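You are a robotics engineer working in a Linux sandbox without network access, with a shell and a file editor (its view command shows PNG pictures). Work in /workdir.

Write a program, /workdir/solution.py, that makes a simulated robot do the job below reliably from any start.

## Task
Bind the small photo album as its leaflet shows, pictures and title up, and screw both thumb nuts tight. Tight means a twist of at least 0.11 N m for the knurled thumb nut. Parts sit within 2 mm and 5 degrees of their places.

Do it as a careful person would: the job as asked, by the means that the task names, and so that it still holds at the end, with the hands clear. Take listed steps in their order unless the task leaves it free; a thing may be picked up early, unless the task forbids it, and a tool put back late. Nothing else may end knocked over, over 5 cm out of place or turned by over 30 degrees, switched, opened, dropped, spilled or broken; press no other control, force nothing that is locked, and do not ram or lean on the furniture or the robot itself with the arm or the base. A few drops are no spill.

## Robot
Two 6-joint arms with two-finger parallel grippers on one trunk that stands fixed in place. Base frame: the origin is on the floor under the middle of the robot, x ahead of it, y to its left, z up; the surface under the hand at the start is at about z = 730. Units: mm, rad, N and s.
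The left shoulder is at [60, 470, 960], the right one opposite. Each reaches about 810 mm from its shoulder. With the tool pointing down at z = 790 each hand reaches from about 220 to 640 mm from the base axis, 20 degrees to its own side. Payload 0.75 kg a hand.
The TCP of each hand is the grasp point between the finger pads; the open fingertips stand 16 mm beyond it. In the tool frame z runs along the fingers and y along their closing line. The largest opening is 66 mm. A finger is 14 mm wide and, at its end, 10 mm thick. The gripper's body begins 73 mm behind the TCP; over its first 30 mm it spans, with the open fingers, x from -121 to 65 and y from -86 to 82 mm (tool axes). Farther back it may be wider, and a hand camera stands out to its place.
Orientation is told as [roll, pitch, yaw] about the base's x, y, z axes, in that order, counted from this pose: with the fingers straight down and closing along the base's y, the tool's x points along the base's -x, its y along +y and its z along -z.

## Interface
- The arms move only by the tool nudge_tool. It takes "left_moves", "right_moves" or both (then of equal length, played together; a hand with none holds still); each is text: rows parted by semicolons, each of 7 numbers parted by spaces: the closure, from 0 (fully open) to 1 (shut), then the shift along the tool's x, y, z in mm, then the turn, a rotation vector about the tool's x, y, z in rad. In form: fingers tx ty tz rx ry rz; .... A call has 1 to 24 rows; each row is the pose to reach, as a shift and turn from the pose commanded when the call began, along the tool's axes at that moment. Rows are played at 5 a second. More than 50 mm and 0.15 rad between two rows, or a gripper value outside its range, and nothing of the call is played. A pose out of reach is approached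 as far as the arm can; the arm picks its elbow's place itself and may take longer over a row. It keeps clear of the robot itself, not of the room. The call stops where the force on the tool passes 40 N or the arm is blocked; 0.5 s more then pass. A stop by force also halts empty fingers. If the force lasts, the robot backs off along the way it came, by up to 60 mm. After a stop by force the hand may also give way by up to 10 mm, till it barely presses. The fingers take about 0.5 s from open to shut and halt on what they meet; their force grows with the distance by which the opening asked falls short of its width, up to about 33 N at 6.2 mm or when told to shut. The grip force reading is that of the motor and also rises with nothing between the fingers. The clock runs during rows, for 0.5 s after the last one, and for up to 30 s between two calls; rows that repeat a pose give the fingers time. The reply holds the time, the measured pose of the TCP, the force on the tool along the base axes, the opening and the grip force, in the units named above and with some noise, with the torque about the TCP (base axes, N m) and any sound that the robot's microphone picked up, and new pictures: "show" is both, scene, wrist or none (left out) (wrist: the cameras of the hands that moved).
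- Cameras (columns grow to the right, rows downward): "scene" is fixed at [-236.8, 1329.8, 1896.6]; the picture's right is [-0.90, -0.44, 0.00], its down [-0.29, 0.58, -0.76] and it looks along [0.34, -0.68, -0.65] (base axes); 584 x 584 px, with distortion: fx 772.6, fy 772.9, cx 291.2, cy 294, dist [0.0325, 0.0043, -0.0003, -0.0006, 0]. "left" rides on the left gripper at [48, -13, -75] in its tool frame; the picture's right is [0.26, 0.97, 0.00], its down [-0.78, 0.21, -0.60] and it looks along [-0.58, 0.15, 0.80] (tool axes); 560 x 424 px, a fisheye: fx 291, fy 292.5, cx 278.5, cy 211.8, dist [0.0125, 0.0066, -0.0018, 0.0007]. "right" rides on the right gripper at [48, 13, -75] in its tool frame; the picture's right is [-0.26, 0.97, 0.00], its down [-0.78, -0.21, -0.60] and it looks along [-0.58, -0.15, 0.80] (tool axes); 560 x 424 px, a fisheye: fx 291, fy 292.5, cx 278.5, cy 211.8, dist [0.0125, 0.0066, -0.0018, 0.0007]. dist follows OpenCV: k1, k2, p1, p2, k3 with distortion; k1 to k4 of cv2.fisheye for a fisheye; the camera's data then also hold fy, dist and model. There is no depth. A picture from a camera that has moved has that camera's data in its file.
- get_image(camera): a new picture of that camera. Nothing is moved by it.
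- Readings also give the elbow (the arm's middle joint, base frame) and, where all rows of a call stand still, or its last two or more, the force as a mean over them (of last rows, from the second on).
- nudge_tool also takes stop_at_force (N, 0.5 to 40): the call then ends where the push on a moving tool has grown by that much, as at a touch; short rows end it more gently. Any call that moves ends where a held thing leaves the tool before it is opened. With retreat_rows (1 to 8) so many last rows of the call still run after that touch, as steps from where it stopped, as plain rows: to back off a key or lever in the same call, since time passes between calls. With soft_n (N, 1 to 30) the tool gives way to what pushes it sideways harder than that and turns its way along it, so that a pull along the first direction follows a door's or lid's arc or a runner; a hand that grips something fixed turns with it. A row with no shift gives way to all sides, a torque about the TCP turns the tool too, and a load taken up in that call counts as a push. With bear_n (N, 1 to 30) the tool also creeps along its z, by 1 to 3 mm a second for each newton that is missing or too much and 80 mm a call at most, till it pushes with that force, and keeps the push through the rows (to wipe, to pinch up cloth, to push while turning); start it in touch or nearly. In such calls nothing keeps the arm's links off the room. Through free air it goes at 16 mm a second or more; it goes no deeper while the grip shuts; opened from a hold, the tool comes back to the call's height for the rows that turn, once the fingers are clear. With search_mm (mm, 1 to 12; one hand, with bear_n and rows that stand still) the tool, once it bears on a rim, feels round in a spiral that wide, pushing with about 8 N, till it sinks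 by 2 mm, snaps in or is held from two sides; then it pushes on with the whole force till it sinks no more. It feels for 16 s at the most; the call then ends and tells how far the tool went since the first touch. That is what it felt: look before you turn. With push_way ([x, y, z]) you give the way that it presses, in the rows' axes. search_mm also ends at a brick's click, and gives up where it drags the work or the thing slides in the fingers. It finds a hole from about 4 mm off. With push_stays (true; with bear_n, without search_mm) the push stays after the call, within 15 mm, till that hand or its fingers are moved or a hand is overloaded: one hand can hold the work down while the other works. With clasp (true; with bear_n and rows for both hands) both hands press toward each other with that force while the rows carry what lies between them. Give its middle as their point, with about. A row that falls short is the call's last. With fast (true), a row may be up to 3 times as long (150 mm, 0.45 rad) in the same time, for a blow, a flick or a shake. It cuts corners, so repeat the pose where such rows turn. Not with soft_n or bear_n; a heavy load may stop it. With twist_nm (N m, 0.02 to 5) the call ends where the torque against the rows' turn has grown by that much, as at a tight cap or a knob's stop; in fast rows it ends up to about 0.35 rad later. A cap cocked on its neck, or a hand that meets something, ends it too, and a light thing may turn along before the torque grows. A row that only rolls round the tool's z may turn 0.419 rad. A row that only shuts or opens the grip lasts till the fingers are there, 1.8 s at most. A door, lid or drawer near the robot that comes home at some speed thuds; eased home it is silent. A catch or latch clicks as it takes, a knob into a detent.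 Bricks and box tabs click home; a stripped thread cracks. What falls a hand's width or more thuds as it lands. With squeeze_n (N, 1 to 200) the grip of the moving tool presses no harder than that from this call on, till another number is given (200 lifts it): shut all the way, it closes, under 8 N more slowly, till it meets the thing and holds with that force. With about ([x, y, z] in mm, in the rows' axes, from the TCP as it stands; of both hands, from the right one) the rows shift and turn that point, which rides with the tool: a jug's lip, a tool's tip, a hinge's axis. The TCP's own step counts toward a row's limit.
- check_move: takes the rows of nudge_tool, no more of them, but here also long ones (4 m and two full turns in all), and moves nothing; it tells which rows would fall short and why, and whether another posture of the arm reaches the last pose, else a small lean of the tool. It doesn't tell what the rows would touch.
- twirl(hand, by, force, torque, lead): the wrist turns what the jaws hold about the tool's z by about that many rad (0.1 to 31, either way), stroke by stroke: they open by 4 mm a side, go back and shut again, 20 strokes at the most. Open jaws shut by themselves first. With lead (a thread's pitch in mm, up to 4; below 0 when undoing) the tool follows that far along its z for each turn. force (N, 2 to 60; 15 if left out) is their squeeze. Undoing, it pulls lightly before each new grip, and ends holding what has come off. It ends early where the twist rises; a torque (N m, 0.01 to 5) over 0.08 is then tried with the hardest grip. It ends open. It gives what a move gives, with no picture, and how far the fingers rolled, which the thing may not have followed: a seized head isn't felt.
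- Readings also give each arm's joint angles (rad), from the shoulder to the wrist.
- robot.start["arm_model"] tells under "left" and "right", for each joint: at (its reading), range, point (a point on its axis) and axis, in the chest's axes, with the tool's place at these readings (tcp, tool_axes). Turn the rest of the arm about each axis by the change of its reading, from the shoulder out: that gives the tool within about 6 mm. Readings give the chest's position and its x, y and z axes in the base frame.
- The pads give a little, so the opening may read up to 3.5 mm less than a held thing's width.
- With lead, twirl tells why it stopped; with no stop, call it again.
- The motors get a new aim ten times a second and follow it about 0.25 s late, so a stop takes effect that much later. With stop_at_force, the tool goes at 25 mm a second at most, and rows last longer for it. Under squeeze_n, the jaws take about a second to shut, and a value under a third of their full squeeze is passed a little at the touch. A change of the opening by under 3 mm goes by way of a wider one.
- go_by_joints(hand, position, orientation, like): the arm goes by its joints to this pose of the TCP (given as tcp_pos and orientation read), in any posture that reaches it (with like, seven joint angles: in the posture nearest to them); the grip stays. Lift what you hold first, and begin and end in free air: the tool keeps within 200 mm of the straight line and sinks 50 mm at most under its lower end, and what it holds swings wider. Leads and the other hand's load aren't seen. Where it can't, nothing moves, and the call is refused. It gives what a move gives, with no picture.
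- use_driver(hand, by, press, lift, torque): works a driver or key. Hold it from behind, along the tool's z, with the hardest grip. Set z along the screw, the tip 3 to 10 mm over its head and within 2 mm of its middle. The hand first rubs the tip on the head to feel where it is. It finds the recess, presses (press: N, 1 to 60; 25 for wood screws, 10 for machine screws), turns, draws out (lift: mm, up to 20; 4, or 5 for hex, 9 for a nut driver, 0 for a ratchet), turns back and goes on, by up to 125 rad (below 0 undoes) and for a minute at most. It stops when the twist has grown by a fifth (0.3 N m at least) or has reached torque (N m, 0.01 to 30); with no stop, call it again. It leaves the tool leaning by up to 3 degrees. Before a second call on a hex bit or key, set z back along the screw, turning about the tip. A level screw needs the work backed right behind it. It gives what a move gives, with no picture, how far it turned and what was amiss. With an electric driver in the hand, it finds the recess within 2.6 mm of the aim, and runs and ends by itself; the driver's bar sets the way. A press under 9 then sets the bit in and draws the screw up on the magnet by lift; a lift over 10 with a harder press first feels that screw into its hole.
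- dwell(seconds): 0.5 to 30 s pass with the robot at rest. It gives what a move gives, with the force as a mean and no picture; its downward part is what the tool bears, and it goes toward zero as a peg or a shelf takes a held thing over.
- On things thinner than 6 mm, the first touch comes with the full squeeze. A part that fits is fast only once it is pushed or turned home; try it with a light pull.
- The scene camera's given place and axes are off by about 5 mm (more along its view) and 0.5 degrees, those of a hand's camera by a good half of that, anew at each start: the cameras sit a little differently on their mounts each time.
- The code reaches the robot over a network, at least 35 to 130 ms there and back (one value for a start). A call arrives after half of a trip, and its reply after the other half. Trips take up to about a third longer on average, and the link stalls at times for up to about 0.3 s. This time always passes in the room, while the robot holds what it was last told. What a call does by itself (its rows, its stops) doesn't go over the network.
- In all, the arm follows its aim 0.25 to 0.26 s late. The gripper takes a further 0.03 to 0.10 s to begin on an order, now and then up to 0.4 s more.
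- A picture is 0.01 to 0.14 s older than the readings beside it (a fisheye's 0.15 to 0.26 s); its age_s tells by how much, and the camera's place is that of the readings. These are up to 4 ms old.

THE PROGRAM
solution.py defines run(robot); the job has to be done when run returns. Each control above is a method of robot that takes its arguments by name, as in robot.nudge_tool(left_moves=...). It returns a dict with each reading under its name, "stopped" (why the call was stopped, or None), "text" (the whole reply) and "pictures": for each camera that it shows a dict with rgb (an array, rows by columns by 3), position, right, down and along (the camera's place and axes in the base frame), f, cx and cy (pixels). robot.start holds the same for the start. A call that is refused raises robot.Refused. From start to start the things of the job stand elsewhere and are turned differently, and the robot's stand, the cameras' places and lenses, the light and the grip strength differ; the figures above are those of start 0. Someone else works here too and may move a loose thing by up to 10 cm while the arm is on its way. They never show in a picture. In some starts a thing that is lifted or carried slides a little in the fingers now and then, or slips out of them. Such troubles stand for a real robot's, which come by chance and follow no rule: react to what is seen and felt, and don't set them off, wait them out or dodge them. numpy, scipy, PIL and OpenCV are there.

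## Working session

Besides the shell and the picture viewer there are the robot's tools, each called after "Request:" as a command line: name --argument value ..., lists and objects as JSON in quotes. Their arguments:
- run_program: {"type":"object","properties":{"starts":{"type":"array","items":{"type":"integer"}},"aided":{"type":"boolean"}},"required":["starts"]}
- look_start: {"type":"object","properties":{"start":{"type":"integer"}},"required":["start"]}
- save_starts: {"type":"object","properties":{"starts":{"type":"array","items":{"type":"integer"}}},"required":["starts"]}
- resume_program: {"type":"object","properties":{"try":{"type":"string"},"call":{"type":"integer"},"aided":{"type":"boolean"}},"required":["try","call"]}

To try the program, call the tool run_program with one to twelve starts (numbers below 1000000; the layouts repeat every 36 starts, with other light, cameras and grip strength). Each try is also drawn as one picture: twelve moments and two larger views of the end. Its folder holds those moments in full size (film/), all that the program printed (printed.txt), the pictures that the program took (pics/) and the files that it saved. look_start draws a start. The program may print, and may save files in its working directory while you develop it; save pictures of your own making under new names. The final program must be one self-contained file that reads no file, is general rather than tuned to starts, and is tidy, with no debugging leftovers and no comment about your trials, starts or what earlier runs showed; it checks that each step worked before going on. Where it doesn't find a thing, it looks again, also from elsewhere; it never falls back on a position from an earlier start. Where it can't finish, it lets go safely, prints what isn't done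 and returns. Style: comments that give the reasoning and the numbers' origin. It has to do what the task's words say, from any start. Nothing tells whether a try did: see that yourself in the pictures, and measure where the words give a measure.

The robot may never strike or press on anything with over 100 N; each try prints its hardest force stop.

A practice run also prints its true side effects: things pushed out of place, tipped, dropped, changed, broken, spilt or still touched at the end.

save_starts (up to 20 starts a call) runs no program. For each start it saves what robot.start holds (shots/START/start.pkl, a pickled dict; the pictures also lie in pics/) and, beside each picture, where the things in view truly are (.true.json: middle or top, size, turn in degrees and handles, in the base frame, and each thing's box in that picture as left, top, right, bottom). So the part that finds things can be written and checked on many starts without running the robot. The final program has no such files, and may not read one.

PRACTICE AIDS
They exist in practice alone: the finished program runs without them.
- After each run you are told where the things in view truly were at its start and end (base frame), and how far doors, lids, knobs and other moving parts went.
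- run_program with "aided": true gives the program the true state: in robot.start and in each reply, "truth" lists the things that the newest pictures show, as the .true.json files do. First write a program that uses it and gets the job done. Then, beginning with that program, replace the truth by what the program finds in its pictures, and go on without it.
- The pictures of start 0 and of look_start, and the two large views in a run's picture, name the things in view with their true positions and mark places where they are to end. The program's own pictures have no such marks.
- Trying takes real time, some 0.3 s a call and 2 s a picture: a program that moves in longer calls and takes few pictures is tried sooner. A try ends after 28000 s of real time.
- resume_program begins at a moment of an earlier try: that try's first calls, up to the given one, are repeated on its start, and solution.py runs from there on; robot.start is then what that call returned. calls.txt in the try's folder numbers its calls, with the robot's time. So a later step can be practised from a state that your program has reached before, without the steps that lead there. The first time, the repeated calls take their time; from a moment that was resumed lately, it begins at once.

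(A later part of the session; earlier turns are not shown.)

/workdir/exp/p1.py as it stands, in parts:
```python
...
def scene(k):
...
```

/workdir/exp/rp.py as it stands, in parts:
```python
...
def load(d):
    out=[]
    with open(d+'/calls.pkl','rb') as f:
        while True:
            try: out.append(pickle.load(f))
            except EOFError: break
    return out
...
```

```bash
cd /workdir; cat src/i_planning.py
```

```text
# ------------------------------------------------------------------------------------ planning
# A hold is a part's pose in the tool's axes. Choices are weighed by costs without a unit.

GRIP_DEPTH = 2.5            # how far the fingertips reach below a leaf where there is room
NUT_DEPTH = 5.5             # and beyond the middle of a nut's head
TILTS = np.radians(np.arange(-30, 51, 5))       # beyond these the gripper's body meets the table
REGRASP_COST = 4.0          # of laying a part down somewhere better and taking it again
STAND_FRONT, STAND_TOP = 184.0, 847.0           # the robot's own stand, with a margin
# The hand's outermost points: the ends of the fingers' rail, the camera, the bracket opposite
# to it and the fingers' backs.
HAND = np.array([(x, side * y, z) for side in (-1, 1) for x, y, z in (
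    (10, 86, -73), (-10, 86, -73), (65, 15, -73), (65, 15, -100), (-110, 20, -88),
    (-125, 20, -125), (-24, 30, -38), (10, 45, -55), (-10, 45, -55))], float)


def opening_for(shape):
    """Five millimetres to spare on each side, as far as the gripper opens."""
    return min(FULL_OPENING, shape.width + 10)


def spots_of(places, points):
    """The same points carried by each of several poses."""
    turned = np.asarray(points, float) @ places[..., :3, :3].swapaxes(-1, -2)
    return turned + places[..., None, :3, 3]


def tilt_of(tools):
    return np.arctan2(-tools[..., 2, 0], -tools[..., 2, 2])


def reach_costs(arm, tools):
    """An arm's cost for each pose; it is endless where the hand would meet the robot's stand."""
    points = spots_of(tools, HAND)
    meets = ((points[..., 0] < STAND_FRONT) & (points[..., 2] < STAND_TOP)).any(-1)
    return np.where(meets, np.inf, arm.kinematics.stretch(tools))


class Relief:
    """The heights of all that the hand must keep clear of, with 2 mm to spare all round."""

    CELL = 1.5
    CORNER, SIZE = np.array([0.0, -600.0]), np.array([600, 900])
    BODY = patch(180, 164, -73, 26, middle=(-28, 0))        # the gripper's, from its description

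    def __init__(self, scene, without, floor=TABLE):
        points = scene.surface(without)
        points = points[np.argsort(points[:, 2])]
        heights = np.full(self.SIZE, floor, np.float32)
        heights[self.cells(points)] = points[:, 2]
        self.heights, self.wide, self.broad = (cv2.dilate(heights, np.ones((cells, cells)))
                                               for cells in (3, 9, 17))

    def cells(self, points):
        index = np.clip(np.int32((points[..., :2] - self.CORNER) / self.CELL), 0, self.SIZE - 1)
        return index[..., 0], index[..., 1]

    def under(self, points):
        return self.heights[self.cells(points)]

    def lift(self, tools, shape=None, wide=False):
        """How far the tool must rise from each pose to grip or free a part there, or stay shut.

        With `wide` the fingers keep 6 mm away from things.
        """
        held, inner = (shape.width / 2, opening_for(shape) / 2) if shape else (0, 0)
        finger = [(x, y, FINGERTIP) for x in (-7, 0, 7)
                  for y in (held, inner, inner + 5, inner + 9.5)]
        finger += [(x, inner + y, FINGERTIP - rise) for rise in (12, 40)
                   for x in (-7 - 0.35 * rise, 0, 8 + 0.2 * rise) for y in (0, 9.5 + 0.5 * rise)]
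        fingers = spots_of(tools, np.vstack([finger, np.multiply(finger, (1, -1, 1))]))
        body = spots_of(tools, self.BODY)
        below = (self.wide if wide else self.heights)[self.cells(fingers)]
        return np.maximum((below - fingers[..., 2]).max(1, initial=0),
                          (self.broad[self.cells(body)] - body[..., 2]).max(1) + 3)


# Across a leaf, with the camera toward either end, at any offset from the middle and any tilt.
LEAF_GRASPS = np.array([flip @ tool_pose(offset, 0, 0, 0, tilt) @ pose((0, 0, -FINGERTIP))
                        for flip in (np.eye(4), HALF_TURN) for offset in range(-75, 76, 10)
                        for tilt in TILTS])


def rolled(place, angle, height=0.0):
    """A leaf's pose, turned about a line along it."""
    return place @ pose((0, 0, height), (angle, 0, 0)) @ pose((0, 0, -height))


def grip_frame(part):
    """A part's pose as the hand takes it. A spacer is too narrow to tell its roll."""
    if part.shape is not SPACER_STRIP:
        return part.pose
    return rolled(part.pose, -np.arctan2(*part.pose[2, 1:3]), SPACER / 2)


def leaf_grasps(part, relief):
    """Poses of the tool at a leaf or spacer, what each lacks of the full depth, and its cost."""
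    shape, place = part.shape, grip_frame(part)
    # The hand leans sideways as the leaf does, or 3 degrees less so that its lower finger gets
    # deeper. Gripped more askew, a leaf turns onto its edge in the jaws.
    eases = (0, -0.05 * np.sign(place[2, 1])) if abs(place[2, 1]) > 0.05 else (0,)
    frames = np.repeat([rolled(place, ease) for ease in eases], len(LEAF_GRASPS), axis=0)
    tools = frames @ np.tile(LEAF_GRASPS, (len(eases), 1, 1))
    corners = [(x, side * shape.width / 2, FINGERTIP) for side in (-1, 1) for x in (-7, 7)]
    higher_tip = spots_of(inverse(place) @ tools, corners)[..., 2].reshape(-1, 2, 2).min(2).max(1)
    tools[:, :3, 3] -= frames[:, :3, 2] * (higher_tip + GRIP_DEPTH)[:, None]
    lift = relief.lift(tools, shape)
    tools[:, :3, 3] += frames[:, :3, 2] * lift[:, None]
    # Under 1.5 mm of bite a grasp grows doubtful; on a page the photos' edge may still catch.
    lacking = np.maximum(0, lift - GRIP_DEPTH - (shape.thickness - 1.5))
    return tools, lift, (0.15 * lift + (0.4 if shape.is_page else 2.0) * lacking ** 1.5
                         + 0.12 * np.minimum(relief.lift(tools, shape, wide=True), 5))


def nut_grasps(part, relief):
    """Poses of the tool at a nut's head. The jaws close across the axis of one that leans."""
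    axis, asides = part.pose[:3, 2], np.array([-3.5, 0, 3.5])
    yaws = np.arange(24) * np.pi / 12
    if lean_of(part.pose) > 0.3:
        yaws = np.arctan2(axis[1], axis[0]) + np.array([0, np.pi])
    tools = np.array([tool_pose(*carry(part.pose, (0, 0, NUT_HEAD)), yaw, tilt)
                      @ pose((aside, 0, NUT_DEPTH - FINGERTIP))
                      for yaw in yaws for tilt in TILTS for aside in asides])
    lift = relief.lift(tools, NUT)
    tools[:, 2, 3] += lift
    # Laid down at the utmost tilt, the nut should stand nearly upright.
    tilts = tilt_of(inverse(part.pose) @ tools)
    return tools, lift, ((lift / 2.5) ** 2 + abs(np.resize(asides, len(tools))) / 3
                         + abs(tilts - np.clip(tilts, TILTS[0], TILTS[-1])) / 0.05)


def seating_costs(arm, shape, grasps, seats, relief, leeway=1.0):
    """What it costs to bring a part to each seat (rows) with each grasp (in the part's axes).

    Also returns how far above its seat it must be let go, which is little for a leaf: one that
    falls down the posts tends to wedge. A spacer is let go over the photos beside it.
    """
    tools = (np.array(seats)[:, None] @ grasps).reshape(-1, 4, 4)
    lift = relief.lift(tools, shape)
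    tilt = tilt_of(tools)
    limit = {SPACER_STRIP: 3.0, NUT: -3.5}.get(shape, 0.0) + 4 * leeway
    possible = ((lift < limit) & (abs(tools[:, 2, 1]) < 0.09 * leeway)
                & (abs(tilt - 0.1) < 0.45 + 0.1 * leeway))
    costs = np.where(possible, reach_costs(arm, tools) + (tilt / 0.38) ** 2, np.inf)
    return costs.reshape(len(seats), -1), lift.reshape(len(seats), -1)


def offset_of(grasps):
    """How far from a leaf's middle the fingertips are, toward the camera's end."""
    return spots_of(grasps, [(0, 0, FINGERTIP)])[..., 0, 0] * -np.sign(grasps[..., 1, 1])


def offset_costs(shape, grasps):
    """Best is an offset of 20 mm: then the camera sees both holes of a held leaf."""
    leeway = {SPACER_STRIP: 30, NUT: np.inf}.get(shape, 45)
    return ((offset_of(grasps) - 20) / leeway) ** 2


def failure_costs(tools, failures):
    """Poses near one at which the hand has failed are shunned."""
    apart = [np.linalg.norm((tools - failure)[:, :3, 1:] * (60, 20, 1), axis=(1, 2))
             for failure in failures]
    return sum(3 * np.exp(-(distance / 20) ** 2) for distance in apart)


def reaches_from_above(arm, tool):
    return arm.reaches(tool, backed(tool, 100))


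class Grasp:
    """The cheapest way to take a part: straight to its seat or, failing that, to lay it down.

    A hand that is `poised` over the part stays there unless another grasp is clearly better.
    """

    def __init__(self, scene, arms, part, seats, failures, poised=None):
        self.part, self.wedge, self.cost = part, scene.wedge_in(part), np.inf
        self.wanted = bool(seats) and not part.may_be_rolled and not self.wedge
        shape, relief = part.shape, Relief(scene, part)
        tools, lifts, costs = (nut_grasps if shape is NUT else leaf_grasps)(part, relief)
        costs = costs + failure_costs(tools, failures)
        grasps = inverse(grip_frame(part)) @ tools
        awkward = offset_costs(shape, grasps) + (tilt_of(tools) / 0.9) ** 2
        if shape.is_blank:      # it is to tip over, so it is taken by its end and from beyond it
            awkward = np.minimum(((offset_of(grasps) - 65) / 15) ** 2
                                 + ((tilt_of(tools) - 0.8) / 0.2) ** 2, 2 * REGRASP_COST + awkward)
        if self.wedge:          # the hand keeps away from the spacer, to make room for the other
            crossing = grasps[:, 0, 0] * carry(inverse(part.pose), self.wedge.middle)[0]
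            awkward = (((offset_of(grasps) - 40) / 20) ** 2 + ((tilt_of(tools) - 0.5) / 0.3) ** 2
                       + 4 * REGRASP_COST * (crossing > 0))
        options = []
        for arm in arms:
            taking = costs + reach_costs(arm, tools)
            if poised:
                apart = np.linalg.norm((tools - poised.tool)[:, :3] * (40, 40, 40, 1), axis=(1, 2))
                taking += np.where(arm is poised.arm, np.minimum(apart / 40, 0.8), 0.8)
            ways = [(None, REGRASP_COST * bool(seats) + awkward / 2)]
            if self.wanted:
                ways += zip(seats, seating_costs(arm, shape, grasps, seats, relief)[0] + awkward)
            options += [(taking[i] + cost[i], arm, seat, i) for seat, cost in ways
                        for i in np.flatnonzero(taking + cost < 60)]
        reaches = functools.cache(lambda arm, i: reaches_from_above(arm, tools[i]))
        for total, arm, seat, i in sorted(options, key=lambda option: option[0])[:600]:
            if reaches(arm, i) and (seat is None or reaches_from_above(arm, seat @ grasps[i])):
                self.cost, self.arm, self.tool, self.lift = total, arm, tools[i], lifts[i]
                self.direct = seat is not None  # dbg
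                break

    def stations(self, scene):
        """Where the hand looks at the part from, on its way down."""
        height = max(40, Relief(scene, None).lift(self.tool[None], FRONT_COVER)[0] + 15)
        return backed(self.tool, height + 55), backed(self.tool, height)


class Pull:
    """The cheapest way to draw a leaf from where the hand can't straddle it.

    That is close to the robot's stand or far out. The shut fingers reach in at a slant, hook
    behind the leaf and go by `way`, toward the middle of the table.
    """

    def __init__(self, scene, arms, part, failures):
        # Heights are off by a millimetre or two, but the table is never above what lies on it.
        place, half = grip_frame(part), part.shape.width / 2
        self.part, self.cost, relief = part, np.inf, Relief(scene, part, min(TABLE, place[2, 3]))
        across, lengths = unit(np.cross(place[:3, 0], (0, 0, 1))), np.arange(0, 91, 5.0)
        # A page is pulled more unwillingly than a spacer, since it may plough under others.
        effort = (2 if part.shape is SPACER_STRIP else 3) * REGRASP_COST
        # Hooked at its middle, a leaf slides as it lies and needs room all along. Hooked near an
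        # end, it turns, and its other end swings back toward the table's edge: a second choice.
        hooks = [(0, 0, np.linspace(-85, 85, 35))]
        hooks += itertools.product((-75, -60, -45, 45, 60, 75), (-0.4, 0, 0.4), [None])
        # A roll about the fingers gets the last joint away from the end of its range.
        for (offset, swerve, edge), roll, side, tilt in itertools.product(
                hooks, (0, -0.3, 0.3), (-1, 1), (0.55, 0.7)):
            back = carry(place, (offset, side * half, 0))
            front = carry(place, [(x, -side * half, 0) for x in ([offset] if offset else edge)])
            way = turn((0, 0, swerve)) @ across * side
            hook = back - across * side * (6 + 10 * abs(swerve)) - (0, 0, GRIP_DEPTH)
            tool = (tool_pose(*hook, np.arctan2(way[1], way[0]), tilt) @ pose(rotation=(0, 0, roll))
                    @ pose((-7, 0, -FINGERTIP)))
            lifts = relief.lift(np.array([pose(way * length) @ tool for length in lengths]))
            ahead = relief.under(front + (lengths + 3)[:, None, None] * way)
            count = np.cumprod((lifts < GRIP_DEPTH + 2 + 5 * abs(roll))
                               & (ahead < front[:, 2] + 4).all(1)).sum()
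            if count < 5 or not scene.ground.table[scene.ground.cells(hook)]:
                continue
            tool, way = raised(tool, lifts[:count].max()), way * lengths[count - 1]
            for arm in arms:
                middle = (380, scene.jig[1, 3] + 0.3 * arm.kinematics.shoulder[1])
                before, after = (np.linalg.norm(spot[:2] - middle) for spot in (back, back + way))
                cost = (effort + after / 200 + (after - before) / 25
                        + abs(swerve) + tilt + 2 * abs(roll) + 2 * bool(offset)
                        + (reach_costs(arm, tool[None]) + failure_costs(tool[None], failures))[0])
                if (after < before - 10 and cost < self.cost
                        and arm.reaches(tool, pose(way) @ tool, tool @ pose((0, 0, -150)))):
                    self.cost, self.arm, self.tool, self.way = cost, arm, tool, way

    def stations(self, scene):
        """The fingers go in along their own length, which passes under the edge of the stand."""
        return self.tool @ pose((0, 0, -150)), self.tool @ pose((0, 0, -95))


def plan_seating(scene, arm, part, hold, seats=None):
    """The seat for a held part and the height over it at which to let go; None if none suits."""
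    seats, grasp = seats or scene.seats(part.shape), inverse(hold)
    costs, lifts = seating_costs(arm, part.shape, grasp[None], seats, Relief(scene, part), 1.8)
    return next(((seats[i], lifts[i, 0]) for i in np.argsort(costs[:, 0])
                 if costs[i, 0] < np.inf and reaches_from_above(arm, seats[i] @ grasp)), None)


def resting_places(scene, shape, relief):
    """Level poses in which a part can lie, on free table or across a rest, and their costs."""
    ground = scene.ground
    free = (ground.free > 0.5) & (relief.under(ground.SPOTS) == TABLE)
    room = cv2.distanceTransform(cv2.medianBlur(np.uint8(free), 3), cv2.DIST_L2, 3) * ground.CELL
    spots = ground.SPOTS[::4, ::4][room[::4, ::4] > shape.width / 2 + 12] + (0, 0, TABLE)
    places = np.tile([flat_pose(0, 0, 0, yaw) for yaw in np.arange(24) * np.pi / 12],
                     (len(spots), 1, 1))
    places[:, :3, 3] = np.repeat(spots, 24, axis=0)
    outline = patch(shape.length, shape.width, step=12)
    spare = room[ground.cells(spots_of(places, outline))].min(1, initial=99)
    places, costs = places[spare > 7], 18 / np.minimum(spare[spare > 7], 30)
    # Rails give the fingers room to reach below a leaf. Laid over one rail only, it tips by some
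    # degrees until its other end is on the table.
    across = [(rest @ flat_pose(x, y, RAIL_HEIGHT, np.radians(side * 90 + skew)), abs(y) / 70)
              for rest, length in scene.rests for side in (-1, 1) for skew in (-30, -15, 0, 15, 30)
              for y in (-100, -80, -12, 0, 12, 80, 100) for x in np.arange(-length, length, 8)
              if abs(x) + 60 * abs(np.tan(np.radians(skew))) + shape.width / 4 + 15 < length / 2]
    if across and shape is not NUT:
        across, tipping = map(np.array, zip(*across))
        around = spots_of(across, patch(shape.length + 10, shape.width + 10, step=8))
        clear = (np.isin(relief.under(around) - TABLE, (0, REST_BOARD, RAIL_HEIGHT)).all(1)
                 & (ground.table[ground.cells(around)].mean(1) > 0.9))
        places, costs = np.vstack([places, across[clear]]), np.r_[costs, tipping[clear]]
    return places, costs + np.linalg.norm(places[:, :2, 3] - scene.jig[:2, 3], axis=1) / 300


def plan_parking(scene, arms, arm, part, grasp):
    """Where to lay a held part down so that it can be taken to its seat from there.

    `grasp` is the tool's pose in the part's axes. Returns the part's pose as it is let go.
    """
    shape, relief = part.shape, Relief(scene, part)
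    places, costs = resting_places(scene, shape, relief)
    costs += reach_costs(arm, places @ grasp)
    order = np.argsort(costs)[:min(4000, np.isfinite(costs).sum())]
    places, costs = places[order], costs[order]
    # The next grasps that would do, reckoned with the fingertips as low as the part's underside.
    nexts = np.array([flip @ tool_pose(offset * (shape is not NUT), 0, 7 * abs(np.sin(tilt)), 0, tilt)
                      @ pose((0, 0, -FINGERTIP)) for flip in (np.eye(4), HALF_TURN)
                      for offset in (20, 40) for tilt in TILTS[2:-2:2]])
    onward = np.full(len(places), 2 * REGRASP_COST)
    for other in arms:
        seating = seating_costs(other, shape, nexts, scene.seats(shape), relief)[0].min(0)
        onward = np.minimum(onward, (reach_costs(other, places[:, None] @ nexts) + seating
                                     + offset_costs(shape, nexts)).min(1, initial=np.inf))
    lifts = relief.lift(places @ grasp, shape)
    for i in np.argsort(costs + onward + lifts / 8)[:400]:
        place = raised(places[i], lifts[i])
        if reaches_from_above(arm, place @ grasp):
            return place
    return None


def plan_turning(scene, arm, part, grasp):
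    """Where a held leaf can stand on its far end, 20 degrees past upright, and tip over.

    It falls between the open fingers and, if it is held by its end and from beyond it, past the
    hand. Returns the tool's pose and the spot where the leaf will lie, or None.
    """
    if offset_of(grasp) < 40 or tilt_of(grasp) < 0.45:
        return None
    places, costs = resting_places(scene, part.shape, Relief(scene, part))
    costs[places[:, 2, 3] > TABLE] = np.inf
    end = (LENGTH / 2, 0, 0)
    tools = (places @ pose(end, (0, -np.radians(110), 0)) @ pose(end)
             @ (HALF_TURN if grasp[1, 1] > 0 else np.eye(4)) @ grasp)
    costs = 3 * costs + reach_costs(arm, tools)     # room counts most, since the leaf may skid
    for i in np.argsort(costs)[:min(1000, np.isfinite(costs).sum())]:
        # With the forearm rolled by over 2 rad, the hand would swing wide on its way there.
        if arm.reaches(tools[i], raised(tools[i], 120)) and abs(arm.joints_for(tools[i])[3]) < 2:
            return tools[i], places[i, :3, 3]
    return None


def plan_parting(holder, helper, hold, wedge):
    """Where one hand can hold a page in the air while the other draws a spacer out of it.

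    `wedge` is the spacer's pose in the page's axes. Returns the page's pose and, in its axes, the
    helper's pose at the spacer and at the end of the pull.
    """
    end = max((wedge, wedge @ HALF_TURN), key=lambda end: abs(carry(end, (LENGTH / 2, 0, 0))[1]))
    grasp = end @ tool_pose(68, 0, SPACER / 2, 0, 0.85) @ pose((0, 0, -4))
    drawn = pose(unit((grasp - inverse(hold))[:3, 3] * (1, 1, 0)) * 130) @ grasp
    places = np.array([flat_pose(x, y, 830, yaw) for x in range(300, 481, 45)
                       for y in range(-150, 151, 50) for yaw in np.arange(24) * np.pi / 12])
    holding, gripping = places @ inverse(hold), places @ grasp
    # The farther each wrist is on its own side, the more room the arms have.
    wrists = [spots_of(tools, [(0, 0, -WRIST_TO_TCP)])[:, 0] for tools in (holding, gripping)]
    room = (wrists[0] - wrists[1])[:, 1] * np.sign(holder.kinematics.shoulder[1])
    costs = (reach_costs(holder, holding) + reach_costs(helper, gripping)
             + reach_costs(helper, places @ drawn) - room / 100
             + np.linalg.norm(places[:, :2, 3] - AHEAD - (30, 60), axis=1) / 300)
    for i in np.argsort(costs)[:np.isfinite(costs).sum()]:
        if (room[i] > 100 and holder.reaches(holding[i], raised(holding[i], 40))
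                and helper.reaches(gripping[i], gripping[i] @ pose((0, 0, -90)), places[i] @ drawn)):
            return places[i], grasp, drawn
    raise Setback("the hands can't both reach the page that has a spacer stuck in it")


def choose(scene, arms, failures, poised=None):
    """The next move: the part whose turn it is or else what lies on it or over its seat."""
    shape, options = scene.next_shape, []
    in_the_way = [part for part in scene.parts if scene.is_over_seat(part)]
    for part in scene.of(shape) or scene.of(BLANKS.get(shape)):
        first, moves = (in_the_way + [part])[0], 0
        while moves < 3 and (upper := scene.burden_of(first)):
            first, moves = upper, moves + 1
        due = first.shape is shape and all(other is first for other in in_the_way)
        plan = Grasp(scene, arms, first, scene.seats(shape) * due, failures, poised)
        if plan.cost > 2 * REGRASP_COST and first.shape is not NUT:
            plan = min(plan, Pull(scene, arms, first, failures), key=lambda plan: plan.cost)
        # A part with few edges found may be half hidden, or not there at all.
        doubtful = part.support < 60 and shape is not NUT
        options.append((plan.cost + 10 * moves + 2 * doubtful, plan))
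    cost, plan = min(options, key=lambda option: option[0], default=(np.inf, None))
    return plan if cost < np.inf else None
```

```bash
cd /workdir; cat src/b_kinematics.py; sed -n 1,110p src/d_shapes.py; sed -n 1,30p src/j_survey.py
```

```text
# ---------------------------------------------------------------------------------- kinematics

JOINTS = [0, 1, 3, 4, 5, 6]                 # the third of the seven readings is no real joint
FINGERS_DOWN = np.diag([-1.0, 1.0, -1.0])   # the tool's axes at roll = pitch = yaw = 0
WRIST_TO_TCP = 200.0
NEAREST, FARTHEST, STRETCHED = 200.0, 588.0, 606.0      # the wrist's distance from the shoulder

# The hand cameras' nominal places on the tool, from the robot's description.
CAMERA_MOUNT = {"left": pose((48, -13, -75), (-0.5435, -0.4184, 1.265)),
                "right": pose((48, 13, -75), (-0.4489, -0.5823, 1.760))}

# An arm's errors: six joint offsets (rad), the bend of the four loaded joints under the arm's
# weight (rad at a lever of 300 mm), and the camera's shift and turn on its mount. The spreads
# follow the description: joints off by degrees, the camera by some 3 mm and 0.3 degrees.
ERROR_USUAL = np.r_[np.zeros(6), -0.0015, 0.01, -0.007, -0.005, np.zeros(6)]
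ERROR_SIGMA = np.r_[0.02, 0.02, 0.02, 0.04, 0.03, 0.04, [0.004] * 4, 3, 3, 4, [0.003] * 3]


class Kinematics:
    """Turns joint readings into poses and back, as read or with the arm's errors taken out."""

    def __init__(self, start, side):
        model = start["arm_model"][side]
        chest = np.round(start["chest position"])
        self.side = side
        self.at = np.array(model["at"])[JOINTS]
        self.limits = np.array(model["range"])[JOINTS]
        self.points = np.array(model["point"])[JOINTS] + chest
        axes = np.array(model["axis"])[JOINTS]
        self.axes = axes / np.linalg.norm(axes, axis=1, keepdims=True)
        self.tool = pose(model["tcp"] + chest, turn_of(np.transpose(model["tool_axes"])))
        self.shoulder = self.points[1]
        self.unscrews = np.sign(self.axes[5, 2])    # the last joint's way; the arms are mirrored
        self.errors = ERROR_USUAL.copy()

    def chain(self, joints):
        """The tool's pose as the robot would read it, and each joint's axis and point."""
        place, axes, points = np.eye(4), np.empty((6, 3)), np.empty((6, 3))
        for i in range(6):
            axes[i], points[i] = place[:3, :3] @ self.axes[i], carry(place, self.points[i])
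            rotation = turn(self.axes[i] * (joints[i] - self.at[i]))
            place = place @ pose(self.points[i] - rotation @ self.points[i], rotation)
        return place @ self.tool, axes, points

    def read_pose(self, joints):
        return self.chain(joints)[0]

    def jacobian(self, joints):
        """How the tool shifts and turns along the base's axes with each joint."""
        tool, axes, points = self.chain(joints)
        return tool, np.hstack([np.cross(axes, tool[:3, 3] - points), axes]).T

    def joints_for_reading(self, place, seed):
        """The joints nearest to the seed that read as this pose; None if it is out of reach."""
        joints = np.array(seed, float)
        for _ in range(30):
            tool, jacobian = self.jacobian(joints)
            miss = np.r_[place[:3, 3] - tool[:3, 3], turn_of(place[:3, :3] @ tool[:3, :3].T)]
            step = np.linalg.lstsq(jacobian, miss, rcond=None)[0]
            joints += step * min(1.0, 0.4 / max(abs(step).max(), 1e-9))
            if abs(step).max() < 1e-5:
                return joints
        return None

    def stretch(self, tools):
        """A cost for each pose of the tool; it grows, at last without end, as the elbow or the
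        wrist comes straight. There the arm moves coarsely and misjudges forces."""
        wrist = tools[..., :3, 3] - WRIST_TO_TCP * tools[..., :3, 2] - self.shoulder
        distance, level = np.linalg.norm(wrist, axis=-1), unit(wrist[..., :2])
        slope = np.arcsin(wrist[..., 2] / distance) - np.arccos(np.minimum(distance / STRETCHED, 1))
        bend = np.arccos(np.cos(slope) * (level * tools[..., :2, 2]).sum(-1)
                         + np.sin(slope) * tools[..., 2, 2])
        costs = np.maximum(0, distance - 540) / 100 + (np.maximum(0, 0.9 - bend) / 0.25) ** 2
        return np.where((NEAREST + 15 < distance) & (distance < FARTHEST - 4), costs, np.inf)

    def joints_for(self, place):
        """The readings at which the tool truly stands at a pose; None if the arm can't take it."""
        def bearing(tool):
            wrist = carry(tool, (0, 0, -WRIST_TO_TCP)) - self.shoulder
            return np.arctan2(wrist[1], wrist[0]), np.linalg.norm(wrist)

        azimuth, distance = bearing(place)
        if not NEAREST < distance < FARTHEST:
            return None
        swing = azimuth - bearing(self.tool)[0]
        joints = np.array([self.at[0] + swing * self.axes[0, 2], 0.4, 1.2, 0, 1.5, self.at[5]])
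        joints[5] += (yaw_of(place) - yaw_of(self.tool) - swing) * self.unscrews
        joints = self.joints_for_reading(place, joints)
        if joints is None:
            return None
        joints -= self.slack(joints, self.errors)
        joints[5] = (joints[5] + np.pi) % (2 * np.pi) - np.pi
        room = np.minimum(joints - self.limits[:, 0], self.limits[:, 1] - joints).min()
        return joints if room > 0.08 and joints[4] > 0.35 else None     # a straight wrist locks

    def loads(self, joints):
        """The arm's weight on the four joints that bear it, as levers in units of 300 mm."""
        tool, axes, points = self.chain(joints)

        def lever(joint, weight_at):
            arm = weight_at - points[joint]
            return (arm[0] * axes[joint, 1] - arm[1] * axes[joint, 0]) / 300

        hand, wrist = tool[:3, 3], points[4]
        return np.array([1.2 * lever(1, points[2]) + (lever(1, wrist) + lever(1, hand)) / 2,
                         (lever(2, wrist) + lever(2, hand)) / 2, lever(3, hand), lever(4, hand)])

    def slack(self, joints, errors):
        """By how much each joint truly stands beyond its reading."""
        return errors[:6] + np.r_[0, errors[6:10] * self.loads(joints), 0]

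    def true_pose(self, joints, errors=None):
        errors = self.errors if errors is None else errors
        return self.read_pose(joints + self.slack(joints, errors))

    def mount(self, errors=None):
        """The camera's pose in the tool's axes."""
        errors = self.errors if errors is None else errors
        nominal = CAMERA_MOUNT[self.side]
        return pose(nominal[:3, 3] + errors[10:13], nominal[:3, :3] @ turn(errors[13:]))

    def camera_pose(self, joints, errors=None):
        return self.true_pose(joints, errors) @ self.mount(errors)
# ------------------------------------------------------------------------------ the parts' shapes

# A part's origin is the middle of its underside. For the leaves x runs along the length, and +y
# is the side of the holes. The sizes were measured on the parts.
TABLE, JIG_TOP = 730.0, 744.0
LENGTH, LEAF_WIDTH, SPACER_WIDTH = 170.0, 58.0, 15.0
HOLE_X, HOLE_Y, HOLE_RADIUS = 60.0, 21.5, 3.0
PAGE_BOARD, PAGE_PHOTOS, SPACER, COVER = 2.0, 5.0, 3.0, 4.0     # heights
POST_TOP = 36.0                                                 # over the back cover's underside
NUT_WIDTH, NUT_HEIGHT, NUT_HEAD = 17.0, 13.0, 8.5               # the head's middle is that high
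NUT_RIMS = ((7.6, 13.0), (8.5, 12.1), (8.5, 4.5), (5.5, 0.0))   # radius and height
NUT_SINKS = 3.5                                                 # over a post's tip, to the thread

# What an edge looks like: a step where the part's colour ends, the start of a white border, a
# thin bright line, or the mere end of a colour.
OUTLINE, WHITE, LINE, HUE = range(4)


def rectangle(x0, x1, y0, y1, z, look, wall=0.0, step=4.0, inward=False):
    """Edge points as rows of place (3), outward direction (2), look and the wall's height."""
    rows = []
    for start, end, outward in (((x0, y0), (x1, y0), (0, -1)), ((x0, y1), (x1, y1), (0, 1)),
                                ((x0, y0), (x0, y1), (-1, 0)), ((x1, y0), (x1, y1), (1, 0))):
        length = np.hypot(*np.subtract(end, start))
        count = max(5, int(length / step))
        for share in np.linspace(2.5 / length, 1 - 2.5 / length, count):
            spot = np.add(start, np.subtract(end, start) * share)
            rows.append([*spot, z, *np.multiply(outward, -1 if inward else 1), look, wall])
    return rows


def ring(count):
    """Level directions, evenly spaced."""
    angles = np.arange(count) * 2 * np.pi / count
    return np.column_stack([np.cos(angles), np.sin(angles), np.zeros(count)])


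def holes(y, thickness):
    return [[x + HOLE_RADIUS * c, y + HOLE_RADIUS * s, thickness, -c, -s, OUTLINE, thickness]
            for x in (-HOLE_X, HOLE_X) for c, s, _ in ring(10)]


def patch(length, width, z=0.0, step=4.0, middle=(0, 0)):
    """Points that cover a level rectangle."""
    spans = [at + np.linspace(-size / 2, size / 2, int(size / step) + 2)
             for at, size in zip(middle, (length, width))]
    return grid(*spans, z).reshape(-1, 3)


class Shape:
    """What is known of a kind of flat part: its size, its colour and the edges that show."""

    def __init__(self, name, colour, width, thickness, edges, hole_y=HOLE_Y, length=LENGTH):
        self.name, self.colour, self.hole_y = name, colour, hole_y
        self.length, self.width, self.thickness = length, width, thickness
        self.is_page, self.is_blank = name.endswith("page"), name.endswith("face down")
        self.height = PAGE_PHOTOS if self.is_page else thickness
        edges = np.array(edges, float)
        self.points, self.looks, self.walls = edges[:, :3], edges[:, 5], edges[:, 6]
        self.outward = np.column_stack([edges[:, 3:5], np.zeros(len(edges))])
        self.holes = np.array([(x, hole_y, 0) for x in (-HOLE_X, HOLE_X)])
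        # Points that are sure to show the part's own colour.
        self.core = patch(length - 10, 2, thickness, middle=(0, 0.9 * hole_y))

    def edges_from(self, eye):
        """The edge points for an eye, their outward and lengthwise directions, and which show."""
        points = self.points.copy()
        sight = eye - points
        facing = (sight * self.outward).sum(1) / np.maximum(sight[:, 2], 1)
        # A wall that faces the camera ends at its foot. On a page it is much darker than the top,
        # which makes two close edges, and the raised photos hide the far edges beside them.
        points[:, 2] -= self.walls * ((facing > 0) == (sight[:, 2] > 0))
        usable = (sight[:, 2] > 10) | (self is SPACER_STRIP)    # a spacer's two sides are alike
        if self.is_page:
            hidden = (facing < -0.6) & (points[:, 1] < 10)
            usable &= (self.looks != OUTLINE) | ((facing < 0.15) & ~hidden)
        return points, self.outward, np.cross((0, 0, 1), self.outward), usable

    def top(self, step=4.0, margin=0.0):
        """Points that cover the part's upper side, or reach over it by a margin."""
        points = patch(self.length + 2 * margin, self.width + 2 * margin, self.thickness, step)
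        points[(points[:, 1] < 8.5) & self.is_page, 2] = PAGE_PHOTOS
        return points


class Nut(Shape):
    """A thumb nut is round and may lie any way up, so its edges are those of its silhouette."""

    RIMS = np.vstack([ring(48) * radius + (0, 0, height) for radius, height in NUT_RIMS])

    def __init__(self):
        super().__init__("thumb nut", "brass", NUT_WIDTH, NUT_HEIGHT,
                         [[0, 0, 0, 0, 0, HUE, 0]] * 32, 0.0, NUT_WIDTH)
        self.holes, self.core = np.zeros((1, 3)), ring(6) * 3 + (0, 0, NUT_HEAD)

    def edges_from(self, eye):
        sight = unit(np.array([0, 0, NUT_HEAD]) - eye)
        outward = ring(len(self.looks)) @ np.linalg.svd(sight[None])[2][::-1]
        rays = self.RIMS - eye
        points = self.RIMS[np.argmax(rays @ outward.T / (rays @ sight)[:, None], 0)]
        return points, outward, np.cross(sight, outward), np.ones(len(points), bool)

    def top(self, step=4.0, margin=0.0):
        layers = np.vstack([patch(*[NUT_WIDTH + 2 * margin] * 2, z, step)
                            for z in np.linspace(4, NUT_HEIGHT, int(9 / step) + 2)])
        return layers[np.hypot(*layers[:, :2].T) <= NUT_WIDTH / 2 + margin]


def board_outline(width, thickness):
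    return rectangle(-LENGTH / 2, LENGTH / 2, -width / 2, width / 2, thickness, OUTLINE, thickness)
# ------------------------------------------------------------------------------ looking around

# Stations of the tool as x and y from the jig, height, yaw and tilt; y and yaw are mirrored for
# the right arm. The camera looks back past the fingers, away from the side that its yaw tells.
OVERVIEW = [(-75, 330, 980, np.pi, -0.25), (65, 330, 980, np.pi, -0.2), (185, 300, 960, np.pi, 0),
            (65, 480, 980, np.pi / 2, -0.1), (65, 330, 980, np.pi / 2, 0),
            (65, 170, 960, np.pi / 2, 0)]
AT_THE_JIG = [(0, 20, 880, np.pi / 2, 0), (0, 40, 860, np.pi / 2, 0.3),
              (30, 10, 880, -np.pi / 2, -0.2), (50, 40, 900, np.pi, 0)]
AHEAD = np.array([335.0, 0.0])      # the middle of the space that both arms reach


class Hands:
    """Both arms. They take turns, because one that is close by bends the other's way."""

    def __init__(self, robot):
        self.arms = [Arm(robot, side) for side in ("left", "right")]
        self.arm, self.priors = self.arms[1], {}
        for arm in self.arms:
            arm.take_aim()

    def use(self, arm):
        if arm is not self.arm:
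            self.arm.park()
            self.arm = arm

    def look_from(self, x, y, z, yaw, tilt):
        """A picture from this station or the nearest within reach, in a list; else none."""
        arm = self.arm
        home = np.array([360, 0.6 * arm.kinematics.shoulder[1]])
```

```bash
cd /workdir; cat exp/off.py; sed -n 1,125p src/e_fitting.py
```

```text
"""Offline views of a recorded run: R=Run('022_start6'); R.view(call); R.scene (after survey); R.arms"""
import sys,pickle,os,glob; sys.path.insert(0,'/workdir')
import lib
from lib import *
np.set_printoptions(precision=1,suppress=True,linewidth=200)
def load(d):
    out=[]
    with open(d+'/calls.pkl','rb') as f:
        while True:
            try: out.append(pickle.load(f))
            except EOFError: break
    return out
class Run:
    def __init__(s,name,fresh=False):
        s.d=d='/workdir/runs/'+name; s.C=load(d); s.start=s.C[0][3]; s.n=0; s.offline=True; s.Refused=RuntimeError
        files=sorted(glob.glob(d+'/pics/*.png'),key=lambda f:int(os.path.basename(f).split('_')[0])); files=[f for f in files if int(os.path.basename(f).split('_')[0])>0]
        s.file=dict(zip([c[0] for c in s.C[1:] if c[3]['pictures']],files))
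        lib.LIVE[0]=s
        if os.path.exists(d+'/cal.pkl') and not fresh:
            s.arms=[Arm(s,h) for h in('left','right')]
            cal,jig=pickle.load(open(d+'/cal.pkl','rb'))
            for a,(e,c) in zip(s.arms,cal): a.kinematics.errors,a.cast=e,c
            s.scene=Scene(jig)
        else:
            s.hands=Hands(s); s.arms=s.hands.arms; s.scene=s.hands.survey()
            pickle.dump(([(a.kinematics.errors,a.cast) for a in s.arms],s.scene.jig),open(d+'/cal.pkl','wb'))
    def reply(s,n):
        r=s.C[n][3]
        return dict(r,pictures={k:dict(p,rgb=cv2.imread(s.file[n])[...,::-1].copy()) for k,p in r['pictures'].items()})
    def nudge_tool(s,**a):
        if a.get('show'):
            s.n=min(n for n in s.file if n>s.last); s.last=s.n
        else: s.n=min(s.n+1,min(n for n in s.file if n>s.last)-1)
        return s.reply(s.n) if a.get('show') else s.C[s.n][3]
    last=0
    go_by_joints=nudge_tool
    def arm_at(s,n):
        a=s.C[n][2]; arm=s.arms[(a.get('hand') or ('left' if 'left_moves' in a else 'right'))=='right']; arm.read(s.C[n][3]); return arm
    def view(s,n):
        arm=s.arm_at(n); v=View(arm.kinematics,s.reply(n)['pictures'][arm.side],arm.joints,arm.opening); v.balance(arm.cast); v.number=n; return v
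    def views(s,a,b): return [s.view(n) for n in s.file if a<=n<=b]
# ------------------------------------------------------------------ fitting a shape to pictures

class Edges:
    """The places in one picture where a shape's edges may be, near where a pose puts them."""

    def __init__(self, view, shape, place, covariance):
        self.view = view
        points, outward, along, usable = shape.edges_from(carry(inverse(place), view.pose[:3, 3]))
        to_camera = inverse(view.pose) @ place
        pixels, beside, beyond = (view.lens(carry(to_camera, points + way))
                                  for way in (0, 0.1 * along, 0.1 * outward))
        normals = (beside - pixels)[:, ::-1] * (1, -1)
        normals *= (np.sign(((beyond - pixels) * normals).sum(1))
                    / (np.linalg.norm(normals, axis=1) + 1e-9))[:, None]
        usable &= sample(view.clear, pixels[None])[0] > 0
        self.index = np.flatnonzero(usable)
        self.points, self.normals = points[usable], normals[usable]
        self.reach = 2.0
        self.found, self.strength = np.zeros((2, len(self.points), 3))
        # How far each edge moves across its line with a step of the pose.
        steps = np.vstack([np.zeros(3), np.eye(3) * 0.01])[:, None]
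        across = (view.lens(carry(to_camera, self.points + steps)) * self.normals).sum(2)
        shifts = (across[1:] - across[0]).T / 0.01
        self.slopes = np.hstack([shifts, np.cross(self.points, shifts)])
        if usable.any():
            sigma = np.sqrt(((self.slopes @ covariance) * self.slopes).sum(1))
            self.search(shape, pixels[usable], shape.looks[usable], np.minimum(2 + 2.2 * sigma, 30))

    def search(self, shape, pixels, looks, reaches):
        """Keeps the three best edges on the line across each point."""
        self.reach = np.percentile(reaches, 80)
        offsets = np.arange(-np.ceil(reaches.max()) - 3, np.ceil(reaches.max()) + 3.1, 0.5)
        lines = pixels[:, None] + offsets[:, None] * self.normals[:, None]
        aside = 1.2 * self.normals[:, None, ::-1] * (1, -1)
        rgb, own = (sum(sample(image, lines + k * aside) for k in (-1, 0, 1)) / 3
                    for image in (self.view.rgb, self.view.colour(shape.colour)))
        rgb /= self.view.level

        def at(values, shift):
            return values[:, 6 + shift:len(offsets) - 6 + shift]

        red, green, blue = cv2.split(rgb)
        white, light = np.minimum(np.minimum(red, green), blue), (red + green + blue) / 3
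        signal = np.choose(looks.astype(int)[:, None], [
            np.sqrt(sum((at(tone, 1) - at(tone, -1)) ** 2 for tone in (red, green, blue))),
            2 * (at(white, 1) - at(white, -1)),
            2 * at(light, 0) - at(light, 3) - at(light, -3),
            (at(own, -2) - at(own, 2)) / 3])
        inside = np.maximum(at(own, -3), at(own, -5))
        ends = inside * (1 - np.minimum(at(own, 4), at(own, 6)))
        gate = np.choose(looks.astype(int)[:, None], [
            ends,
            np.clip((at(white, 3) - 0.9) / 0.3, 0, 1) * np.clip(3 * inside, 0.3, 1),
            np.minimum(at(own, 6), at(own, -6)) / 2 + 0.5,
            ends])
        clear = sample(self.view.clear, lines) > 0
        score = np.clip(signal / 0.12, 0, 1) * gate * at(clear, 2) * at(clear, -2)
        score *= np.abs(at(offsets[None], 0)) <= reaches[:, None]
        score = score[:, 1:-1] * ((signal[:, 1:-1] >= signal[:, :-2])
                                  & (signal[:, 1:-1] > signal[:, 2:]))
        best = np.argsort(-score, axis=1)[:, :3]
        self.strength = np.take_along_axis(score, best, 1)
        self.found = offsets[6] + 0.5 * peak_places(signal, best + 1)

    def match(self, step, scale):
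        """After a step of the pose: for each point, the likeliest edge's distance and weight."""
        misses = self.found - (self.slopes @ step)[:, None]
        weights = self.strength / (1 + (misses / scale) ** 2) ** 2
        rows, best = np.arange(len(misses)), weights.argmax(1)
        return misses[rows, best], weights[rows, best]


class Fit:
    """The pose that best lays a shape's edges on those of some pictures, given a first guess.

    `support` counts the edge points that were found and `share` is their part of those in view.
    Steps and covariances are along the part's own axes.
    """

    def __init__(self, shape, views, guess, covariance):
        self.shape, self.views, self.pose = shape, views, guess
        prior, doubt = np.linalg.inv(covariance), covariance
        for done in (1, 2, 3):
            self.edges = [Edges(view, shape, self.pose, doubt) for view in views]
            gone, step = step_between(guess, self.pose), np.zeros(6)
            # Far edges count at first; then the scale narrows to a pixel.
            for scale in np.geomspace(max(e.reach for e in self.edges) * 0.8, 1.2, 7):
                self.information, pull = np.zeros((6, 6)), np.zeros(6)
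                for edges in self.edges:
                    misses, weights = edges.match(step, scale)
                    weighted = edges.slopes.T * weights / max(scale / 2, 1) ** 2
                    self.information += weighted @ edges.slopes
                    pull += weighted @ misses
                self.covariance = np.linalg.inv(self.information + prior)
                step = step + self.covariance @ (pull - prior @ (gone + step))
            self.pose = stepped(self.pose, step)
            self.weights = [edges.match(step, 1.8)[1] for edges in self.edges]
            self.support = sum(weights.sum() for weights in self.weights)
            self.share = self.support / max(1, sum(map(len, self.weights)))
            if self.share < 0.15:
                break
            doubt = 2 * self.covariance + covariance * 0.1 ** done

    def share_of(self, chosen):
        """The share that was found of some of the shape's points, and how many were in view."""
        weights = np.concatenate([w[chosen[e.index]] for w, e in zip(self.weights, self.edges)])
        return weights.sum() / max(1, len(weights)), len(weights)


class Plan:
    """A picture redrawn as seen from straight above, on a level plane, 2 mm to a cell."""

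    CELL = 2.0

    def __init__(self, view, height):
        eye = view.pose[:3, 3]
        reach = 1.6 * (eye[2] - height)     # to about 60 degrees off the plumb line
        span = np.arange(-reach, reach, self.CELL)
        self.view, self.spots = view, grid(span + eye[0], span + eye[1], height)
        self.pixels = np.float32(view.pixels(self.spots))
        self.seen = np.float32(sample(view.clear, self.pixels) > 0)
        self.bare = self.colour("bare")

    def colour(self, name):
        return sample(self.view.colour(name), self.pixels) * self.seen
```

```bash
cd /workdir; cat exp/rp.py; python - <<'EOF'
import json,glob
for k in (19,27,32):
    d=json.load(open(glob.glob(f'shots/{k}/pics/*scene.true.json')[0]))
    d=d if isinstance(d,list) else d.get('things',d)
    for t in d:
        if 'mailer' not in t['name'] and 'album' not in t['name'] and 'nut' not in t['name']: print(k,{a:b for a,b in t.items() if a!='box'})
EOF
sed -n 30,103p src/j_survey.py; sed -n 110,147p src/d_shapes.py; grep -n "def believable" -A14 src/e_fitting.py
```

```text
"""Replays a run's calls: aims and joint readings per call."""
import sys,pickle; sys.path.insert(0,'/workdir')
from lib import *
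np.set_printoptions(precision=1,suppress=True,linewidth=200)
def load(d):
    out=[]
    with open(d+'/calls.pkl','rb') as f:
        while True:
            try: out.append(pickle.load(f))
            except EOFError: break
    return out
class R: pass
def replay(d):
    C=load(d); r=R(); r.start=C[0][3]
    arms={s:Arm(r,s) for s in('left','right')}; out={}
    for n,name,a,rep in C[1:]:
        side=a.get('hand') or ('left' if 'left_moves' in a else 'right'); arm=arms[side]
        q0,a0=arm.joints,arm.aim; aims=[]
        if name=='go_by_joints': arm.aim=arm.joints
        elif name=='nudge_tool':
            st=arm.kinematics.read_pose(arm.aim); last=arm.aim
            for row in a[side+'_moves'].split(';'):
                v=np.array(row.split(),float); last=arm.kinematics.joints_for_reading(stepped(st,v[1:]),last); aims.append(last)
            arm.aim=last
        arm.read(rep)
        out[n]=dict(side=side,q0=q0,a0=a0,q=arm.joints,a=arm.aim,aims=np.array(aims),rep=rep,args=a,kin=arm.kinematics,name=name)
    return out
if __name__=='__main__':
    o=replay(sys.argv[1])
    for rg in sys.argv[2:]:
        a,b=map(int,rg.split('-'))
        for n in range(a,b+1):
            c=o[n]; k=c['kin']; s=c['side']
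            print(n,s[0],len(c['aims']),'daim',1e3*(c['a']-c['a0']),'dq',1e3*(c['q']-c['q0']),'lead',1e3*(c['a']-c['q']),'dx',(k.read_pose(c['q'])-k.read_pose(c['q0']))[:3,3],'Fz',c['rep'][s+'_wrist_force'][2])
        print()
19 {'name': 'spacer rest', 'centre': [373.0, 216.0, 738.0], 'size': [156.0, 92.0, 16.0], 'yaw': 12.0, 'tilt': 0, 'foot_top_z': [730.0, 746.0]}
19 {'name': 'page rest', 'centre': [548.0, -50.0, 738.0], 'size': [430.0, 92.0, 16.0], 'yaw': -87.0, 'tilt': 0, 'foot_top_z': [730.0, 746.0]}
27 {'name': 'spacer rest', 'centre': [343.0, 207.0, 738.0], 'size': [156.0, 92.0, 16.0], 'yaw': -21.0, 'tilt': 0, 'foot_top_z': [730.0, 746.0]}
27 {'name': 'page rest', 'centre': [538.0, -10.0, 738.0], 'size': [430.0, 92.0, 16.0], 'yaw': -90.0, 'tilt': 0, 'foot_top_z': [730.0, 746.0]}
32 {'name': 'spacer rest', 'centre': [393.0, 203.0, 738.0], 'size': [156.0, 92.0, 16.0], 'yaw': 4.0, 'tilt': 0, 'foot_top_z': [730.0, 746.0]}
32 {'name': 'page rest', 'centre': [563.0, 50.0, 738.0], 'size': [430.0, 92.0, 16.0], 'yaw': -87.0, 'tilt': 0, 'foot_top_z': [730.0, 746.0]}
        home = np.array([360, 0.6 * arm.kinematics.shoulder[1]])
        for share, swerve in itertools.product(np.arange(0, 0.9, 0.08), (0, 0.3, -0.3)):
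            place = tool_pose(*((x, y) + share * (home - (x, y))), z, yaw + swerve, tilt)
            if arm.reaches(place):
                arm.travel(place)
                return [arm.look()]
        return []

    def tour(self, arm, stations, origin):
        """Pictures from some stations. The table ends sooner on the right than on the left."""
        self.use(arm)
        arm.grip(FULL_OPENING)
        side, scale = (1, 1.0) if arm.side == "left" else (-1, 0.55)
        return [view for x, y, z, yaw, tilt in stations for view in
                self.look_from(origin[0] + x, origin[1] + side * scale * y, z, side * yaw, tilt)]

    def gauge_camera(self, views):
        """Learns a camera's place on the tool and its colour cast from its first pictures."""
        arm = self.arm
        arm.kinematics.errors[10:], information = calibrate_mount(views)
        prior = np.diag(ERROR_SIGMA ** -2.0)
        prior[10:, 10:] = np.linalg.inv(np.linalg.inv(information)
                                        + spread(0.3, 0.3, 0.3, 0.001, 0.001, 0.001))
        self.priors[arm.kinematics] = (arm.kinematics.errors.copy(), prior)
        for view in views:
            view.refresh()
        arm.cast = colour_cast(views)
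        for view in views:
            view.balance(arm.cast)

    def survey(self):
        """Looks over the table with both hands, learns the arms' errors and finds the parts."""
        views, origin = [], AHEAD
        for arm in self.arms:
            own = self.tour(arm, OVERVIEW, origin)
            self.gauge_camera(own)
            views += own
            origin = self.find_jig(views, origin)[:2, 3]
            views += self.tour(arm, AT_THE_JIG, origin)
        scene = Scene(self.find_jig(views, origin))
        scene.update(views)
        return scene

    def find_jig(self, views, origin):
        """Calibrates the arms with these pictures, and with more if they don't show the jig."""
        for shift in ((0, -120), (60, 100), (-40, -200), None):
            sightings = landmarks(views)
            if sum(sighting.key is BACK_COVER for sighting in sightings) >= 2:
                places = calibrate(self.priors, sightings)
                say('calibrated', len(sightings), 'misfit', np.percentile([s.misfit for s in sightings], [50, 80, 95]), show(places[BACK_COVER]))  # dbg
                for view in views:
                    view.refresh()
                return places[BACK_COVER]
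            if shift:
                views += self.tour(self.arm, OVERVIEW[-2:] + AT_THE_JIG[-1:], origin + shift)
        raise Setback("the jig with the back cover isn't to be seen")

    def look_at(self, scene, spot):
        """Looks at a spot from three sides, with the arm that is nearer to it."""
        self.use(min(self.arms, key=lambda arm: np.linalg.norm(arm.kinematics.shoulder - spot)
                     - 60 * (arm is self.arm)))
        self.arm.grip(FULL_OPENING)
        toward = self.arm.kinematics.shoulder - spot
        yaws = np.arctan2(toward[1], toward[0]) + np.array([-0.9, 0, 0.9])
        scene.update([view for yaw in yaws for view in self.look_from(
            spot[0] + 60 * np.cos(yaw), spot[1] + 60 * np.sin(yaw), 910, yaw, 0)])

    def search(self, scene, attempt):
        """Looks over the whole table again, each time from other places and other sides."""
        shift = 45 * ring(5)[2 * attempt % 5, :2]
        stations = [(x, y, z - 40, yaw + 0.5 * (-1) ** attempt, tilt) for x, y, z, yaw, tilt in OVERVIEW]
        stations += [(0, 330, 920, 0, 0), (0, 130, 920, 0.3, 0), (170, 90, 920, 2.4, 0.2)]
        for arm in sorted(self.arms, key=lambda arm: arm is not self.arm):
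            scene.update(self.tour(arm, stations, scene.jig[:2, 3] + shift))
    return rectangle(-LENGTH / 2, LENGTH / 2, -width / 2, width / 2, thickness, OUTLINE, thickness)


def page_shape(colour):
    photos = [row for x in (-54, 0, 54) for row in
              rectangle(x - 25.5, x + 25.5, -25.4, 7.6, PAGE_PHOTOS, WHITE, step=6, inward=True)]
    return Shape(colour + " page", colour, LEAF_WIDTH, PAGE_BOARD,
                 board_outline(LEAF_WIDTH, PAGE_BOARD) + photos + holes(HOLE_Y, PAGE_BOARD))


PAGES = [page_shape(colour) for colour in ("blue", "orange", "yellow", "green")]
BACK_COVER = Shape("back cover", "brown", LEAF_WIDTH, COVER, board_outline(LEAF_WIDTH, COVER))
FRONT_COVER = Shape("front cover", "brown", LEAF_WIDTH, COVER,
                    board_outline(LEAF_WIDTH, COVER) + holes(HOLE_Y, COVER)
                    + rectangle(-54, 54, -20.7, 2.0, COVER, LINE))
SPACER_STRIP = Shape("spacer", "grey", SPACER_WIDTH, SPACER,
                     board_outline(SPACER_WIDTH, SPACER) + holes(0, SPACER), hole_y=0.0)
NUT = Nut()
# A leaf that has slipped from the fingers may land face down, and then shows a plain board.
BLANKS = {leaf: Shape(leaf.name + " face down", leaf.colour, LEAF_WIDTH, leaf.thickness,
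                      board_outline(LEAF_WIDTH, leaf.thickness) + holes(HOLE_Y, leaf.thickness))
          for leaf in [*PAGES, FRONT_COVER]}

# The leaflet's order, from the back cover up.
LEAVES = [shape for page in PAGES for shape in (page, SPACER_STRIP)] + [FRONT_COVER]

# The wooden fixtures, as level patches: length, width, height above the table and middle.
REST_WIDTH, REST_LENGTHS, REST_BOARD, RAIL_HEIGHT = 92.0, (430.0, 156.0), 6.0, 16.0
JIG = [(210, 92, 14, (0, 0))] + [piece for a in (-1, 1) for piece in (
    (35, 10, 19, (a * 62.5, 34.5)), (35, 10, 19, (a * 62.5, -34.5)),    # blocks beside the cover
    (10, 40, 19, (a * 90, 0)), (24, 26, 16, (a * 117, 0)),              # end block and bracket
    (5, 5, JIG_TOP - TABLE + POST_TOP, (a * HOLE_X, HOLE_Y)))]


def rest_patches(length):
    """A rest is a board with a rail along each side."""
    rails = [(length, 12, RAIL_HEIGHT, (0, y)) for y in (-40, 40)]
    return [(length, REST_WIDTH, REST_BOARD, (0, 0))] + rails
219:def believable(fit):
220-    """Whether enough of a shape's edges were found, and those that tell it from look-alikes."""
221-    shape = fit.shape
222-    if fit.support < (8 if shape is NUT else 25) or fit.share < (0.25 if shape is SPACER_STRIP else 0.35):
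223-        return False
224-    if shape.is_page or shape is FRONT_COVER:
225-        share, count = fit.share_of(shape.looks != OUTLINE)
226-        return share > 0.3 and count >= 10
227-    return True
228-
229-
230-def fit_nut(views, guess):
231-    """Tries a nut upright, on its side and on its head; upright wins unless it fits worse."""
232-    middle = carry(guess, (0, 0, NUT_HEAD))
233-    ways = [(0, 0), (0, np.pi)] + [(yaw, np.pi / 2) for yaw in np.arange(8) * np.pi / 4]
```

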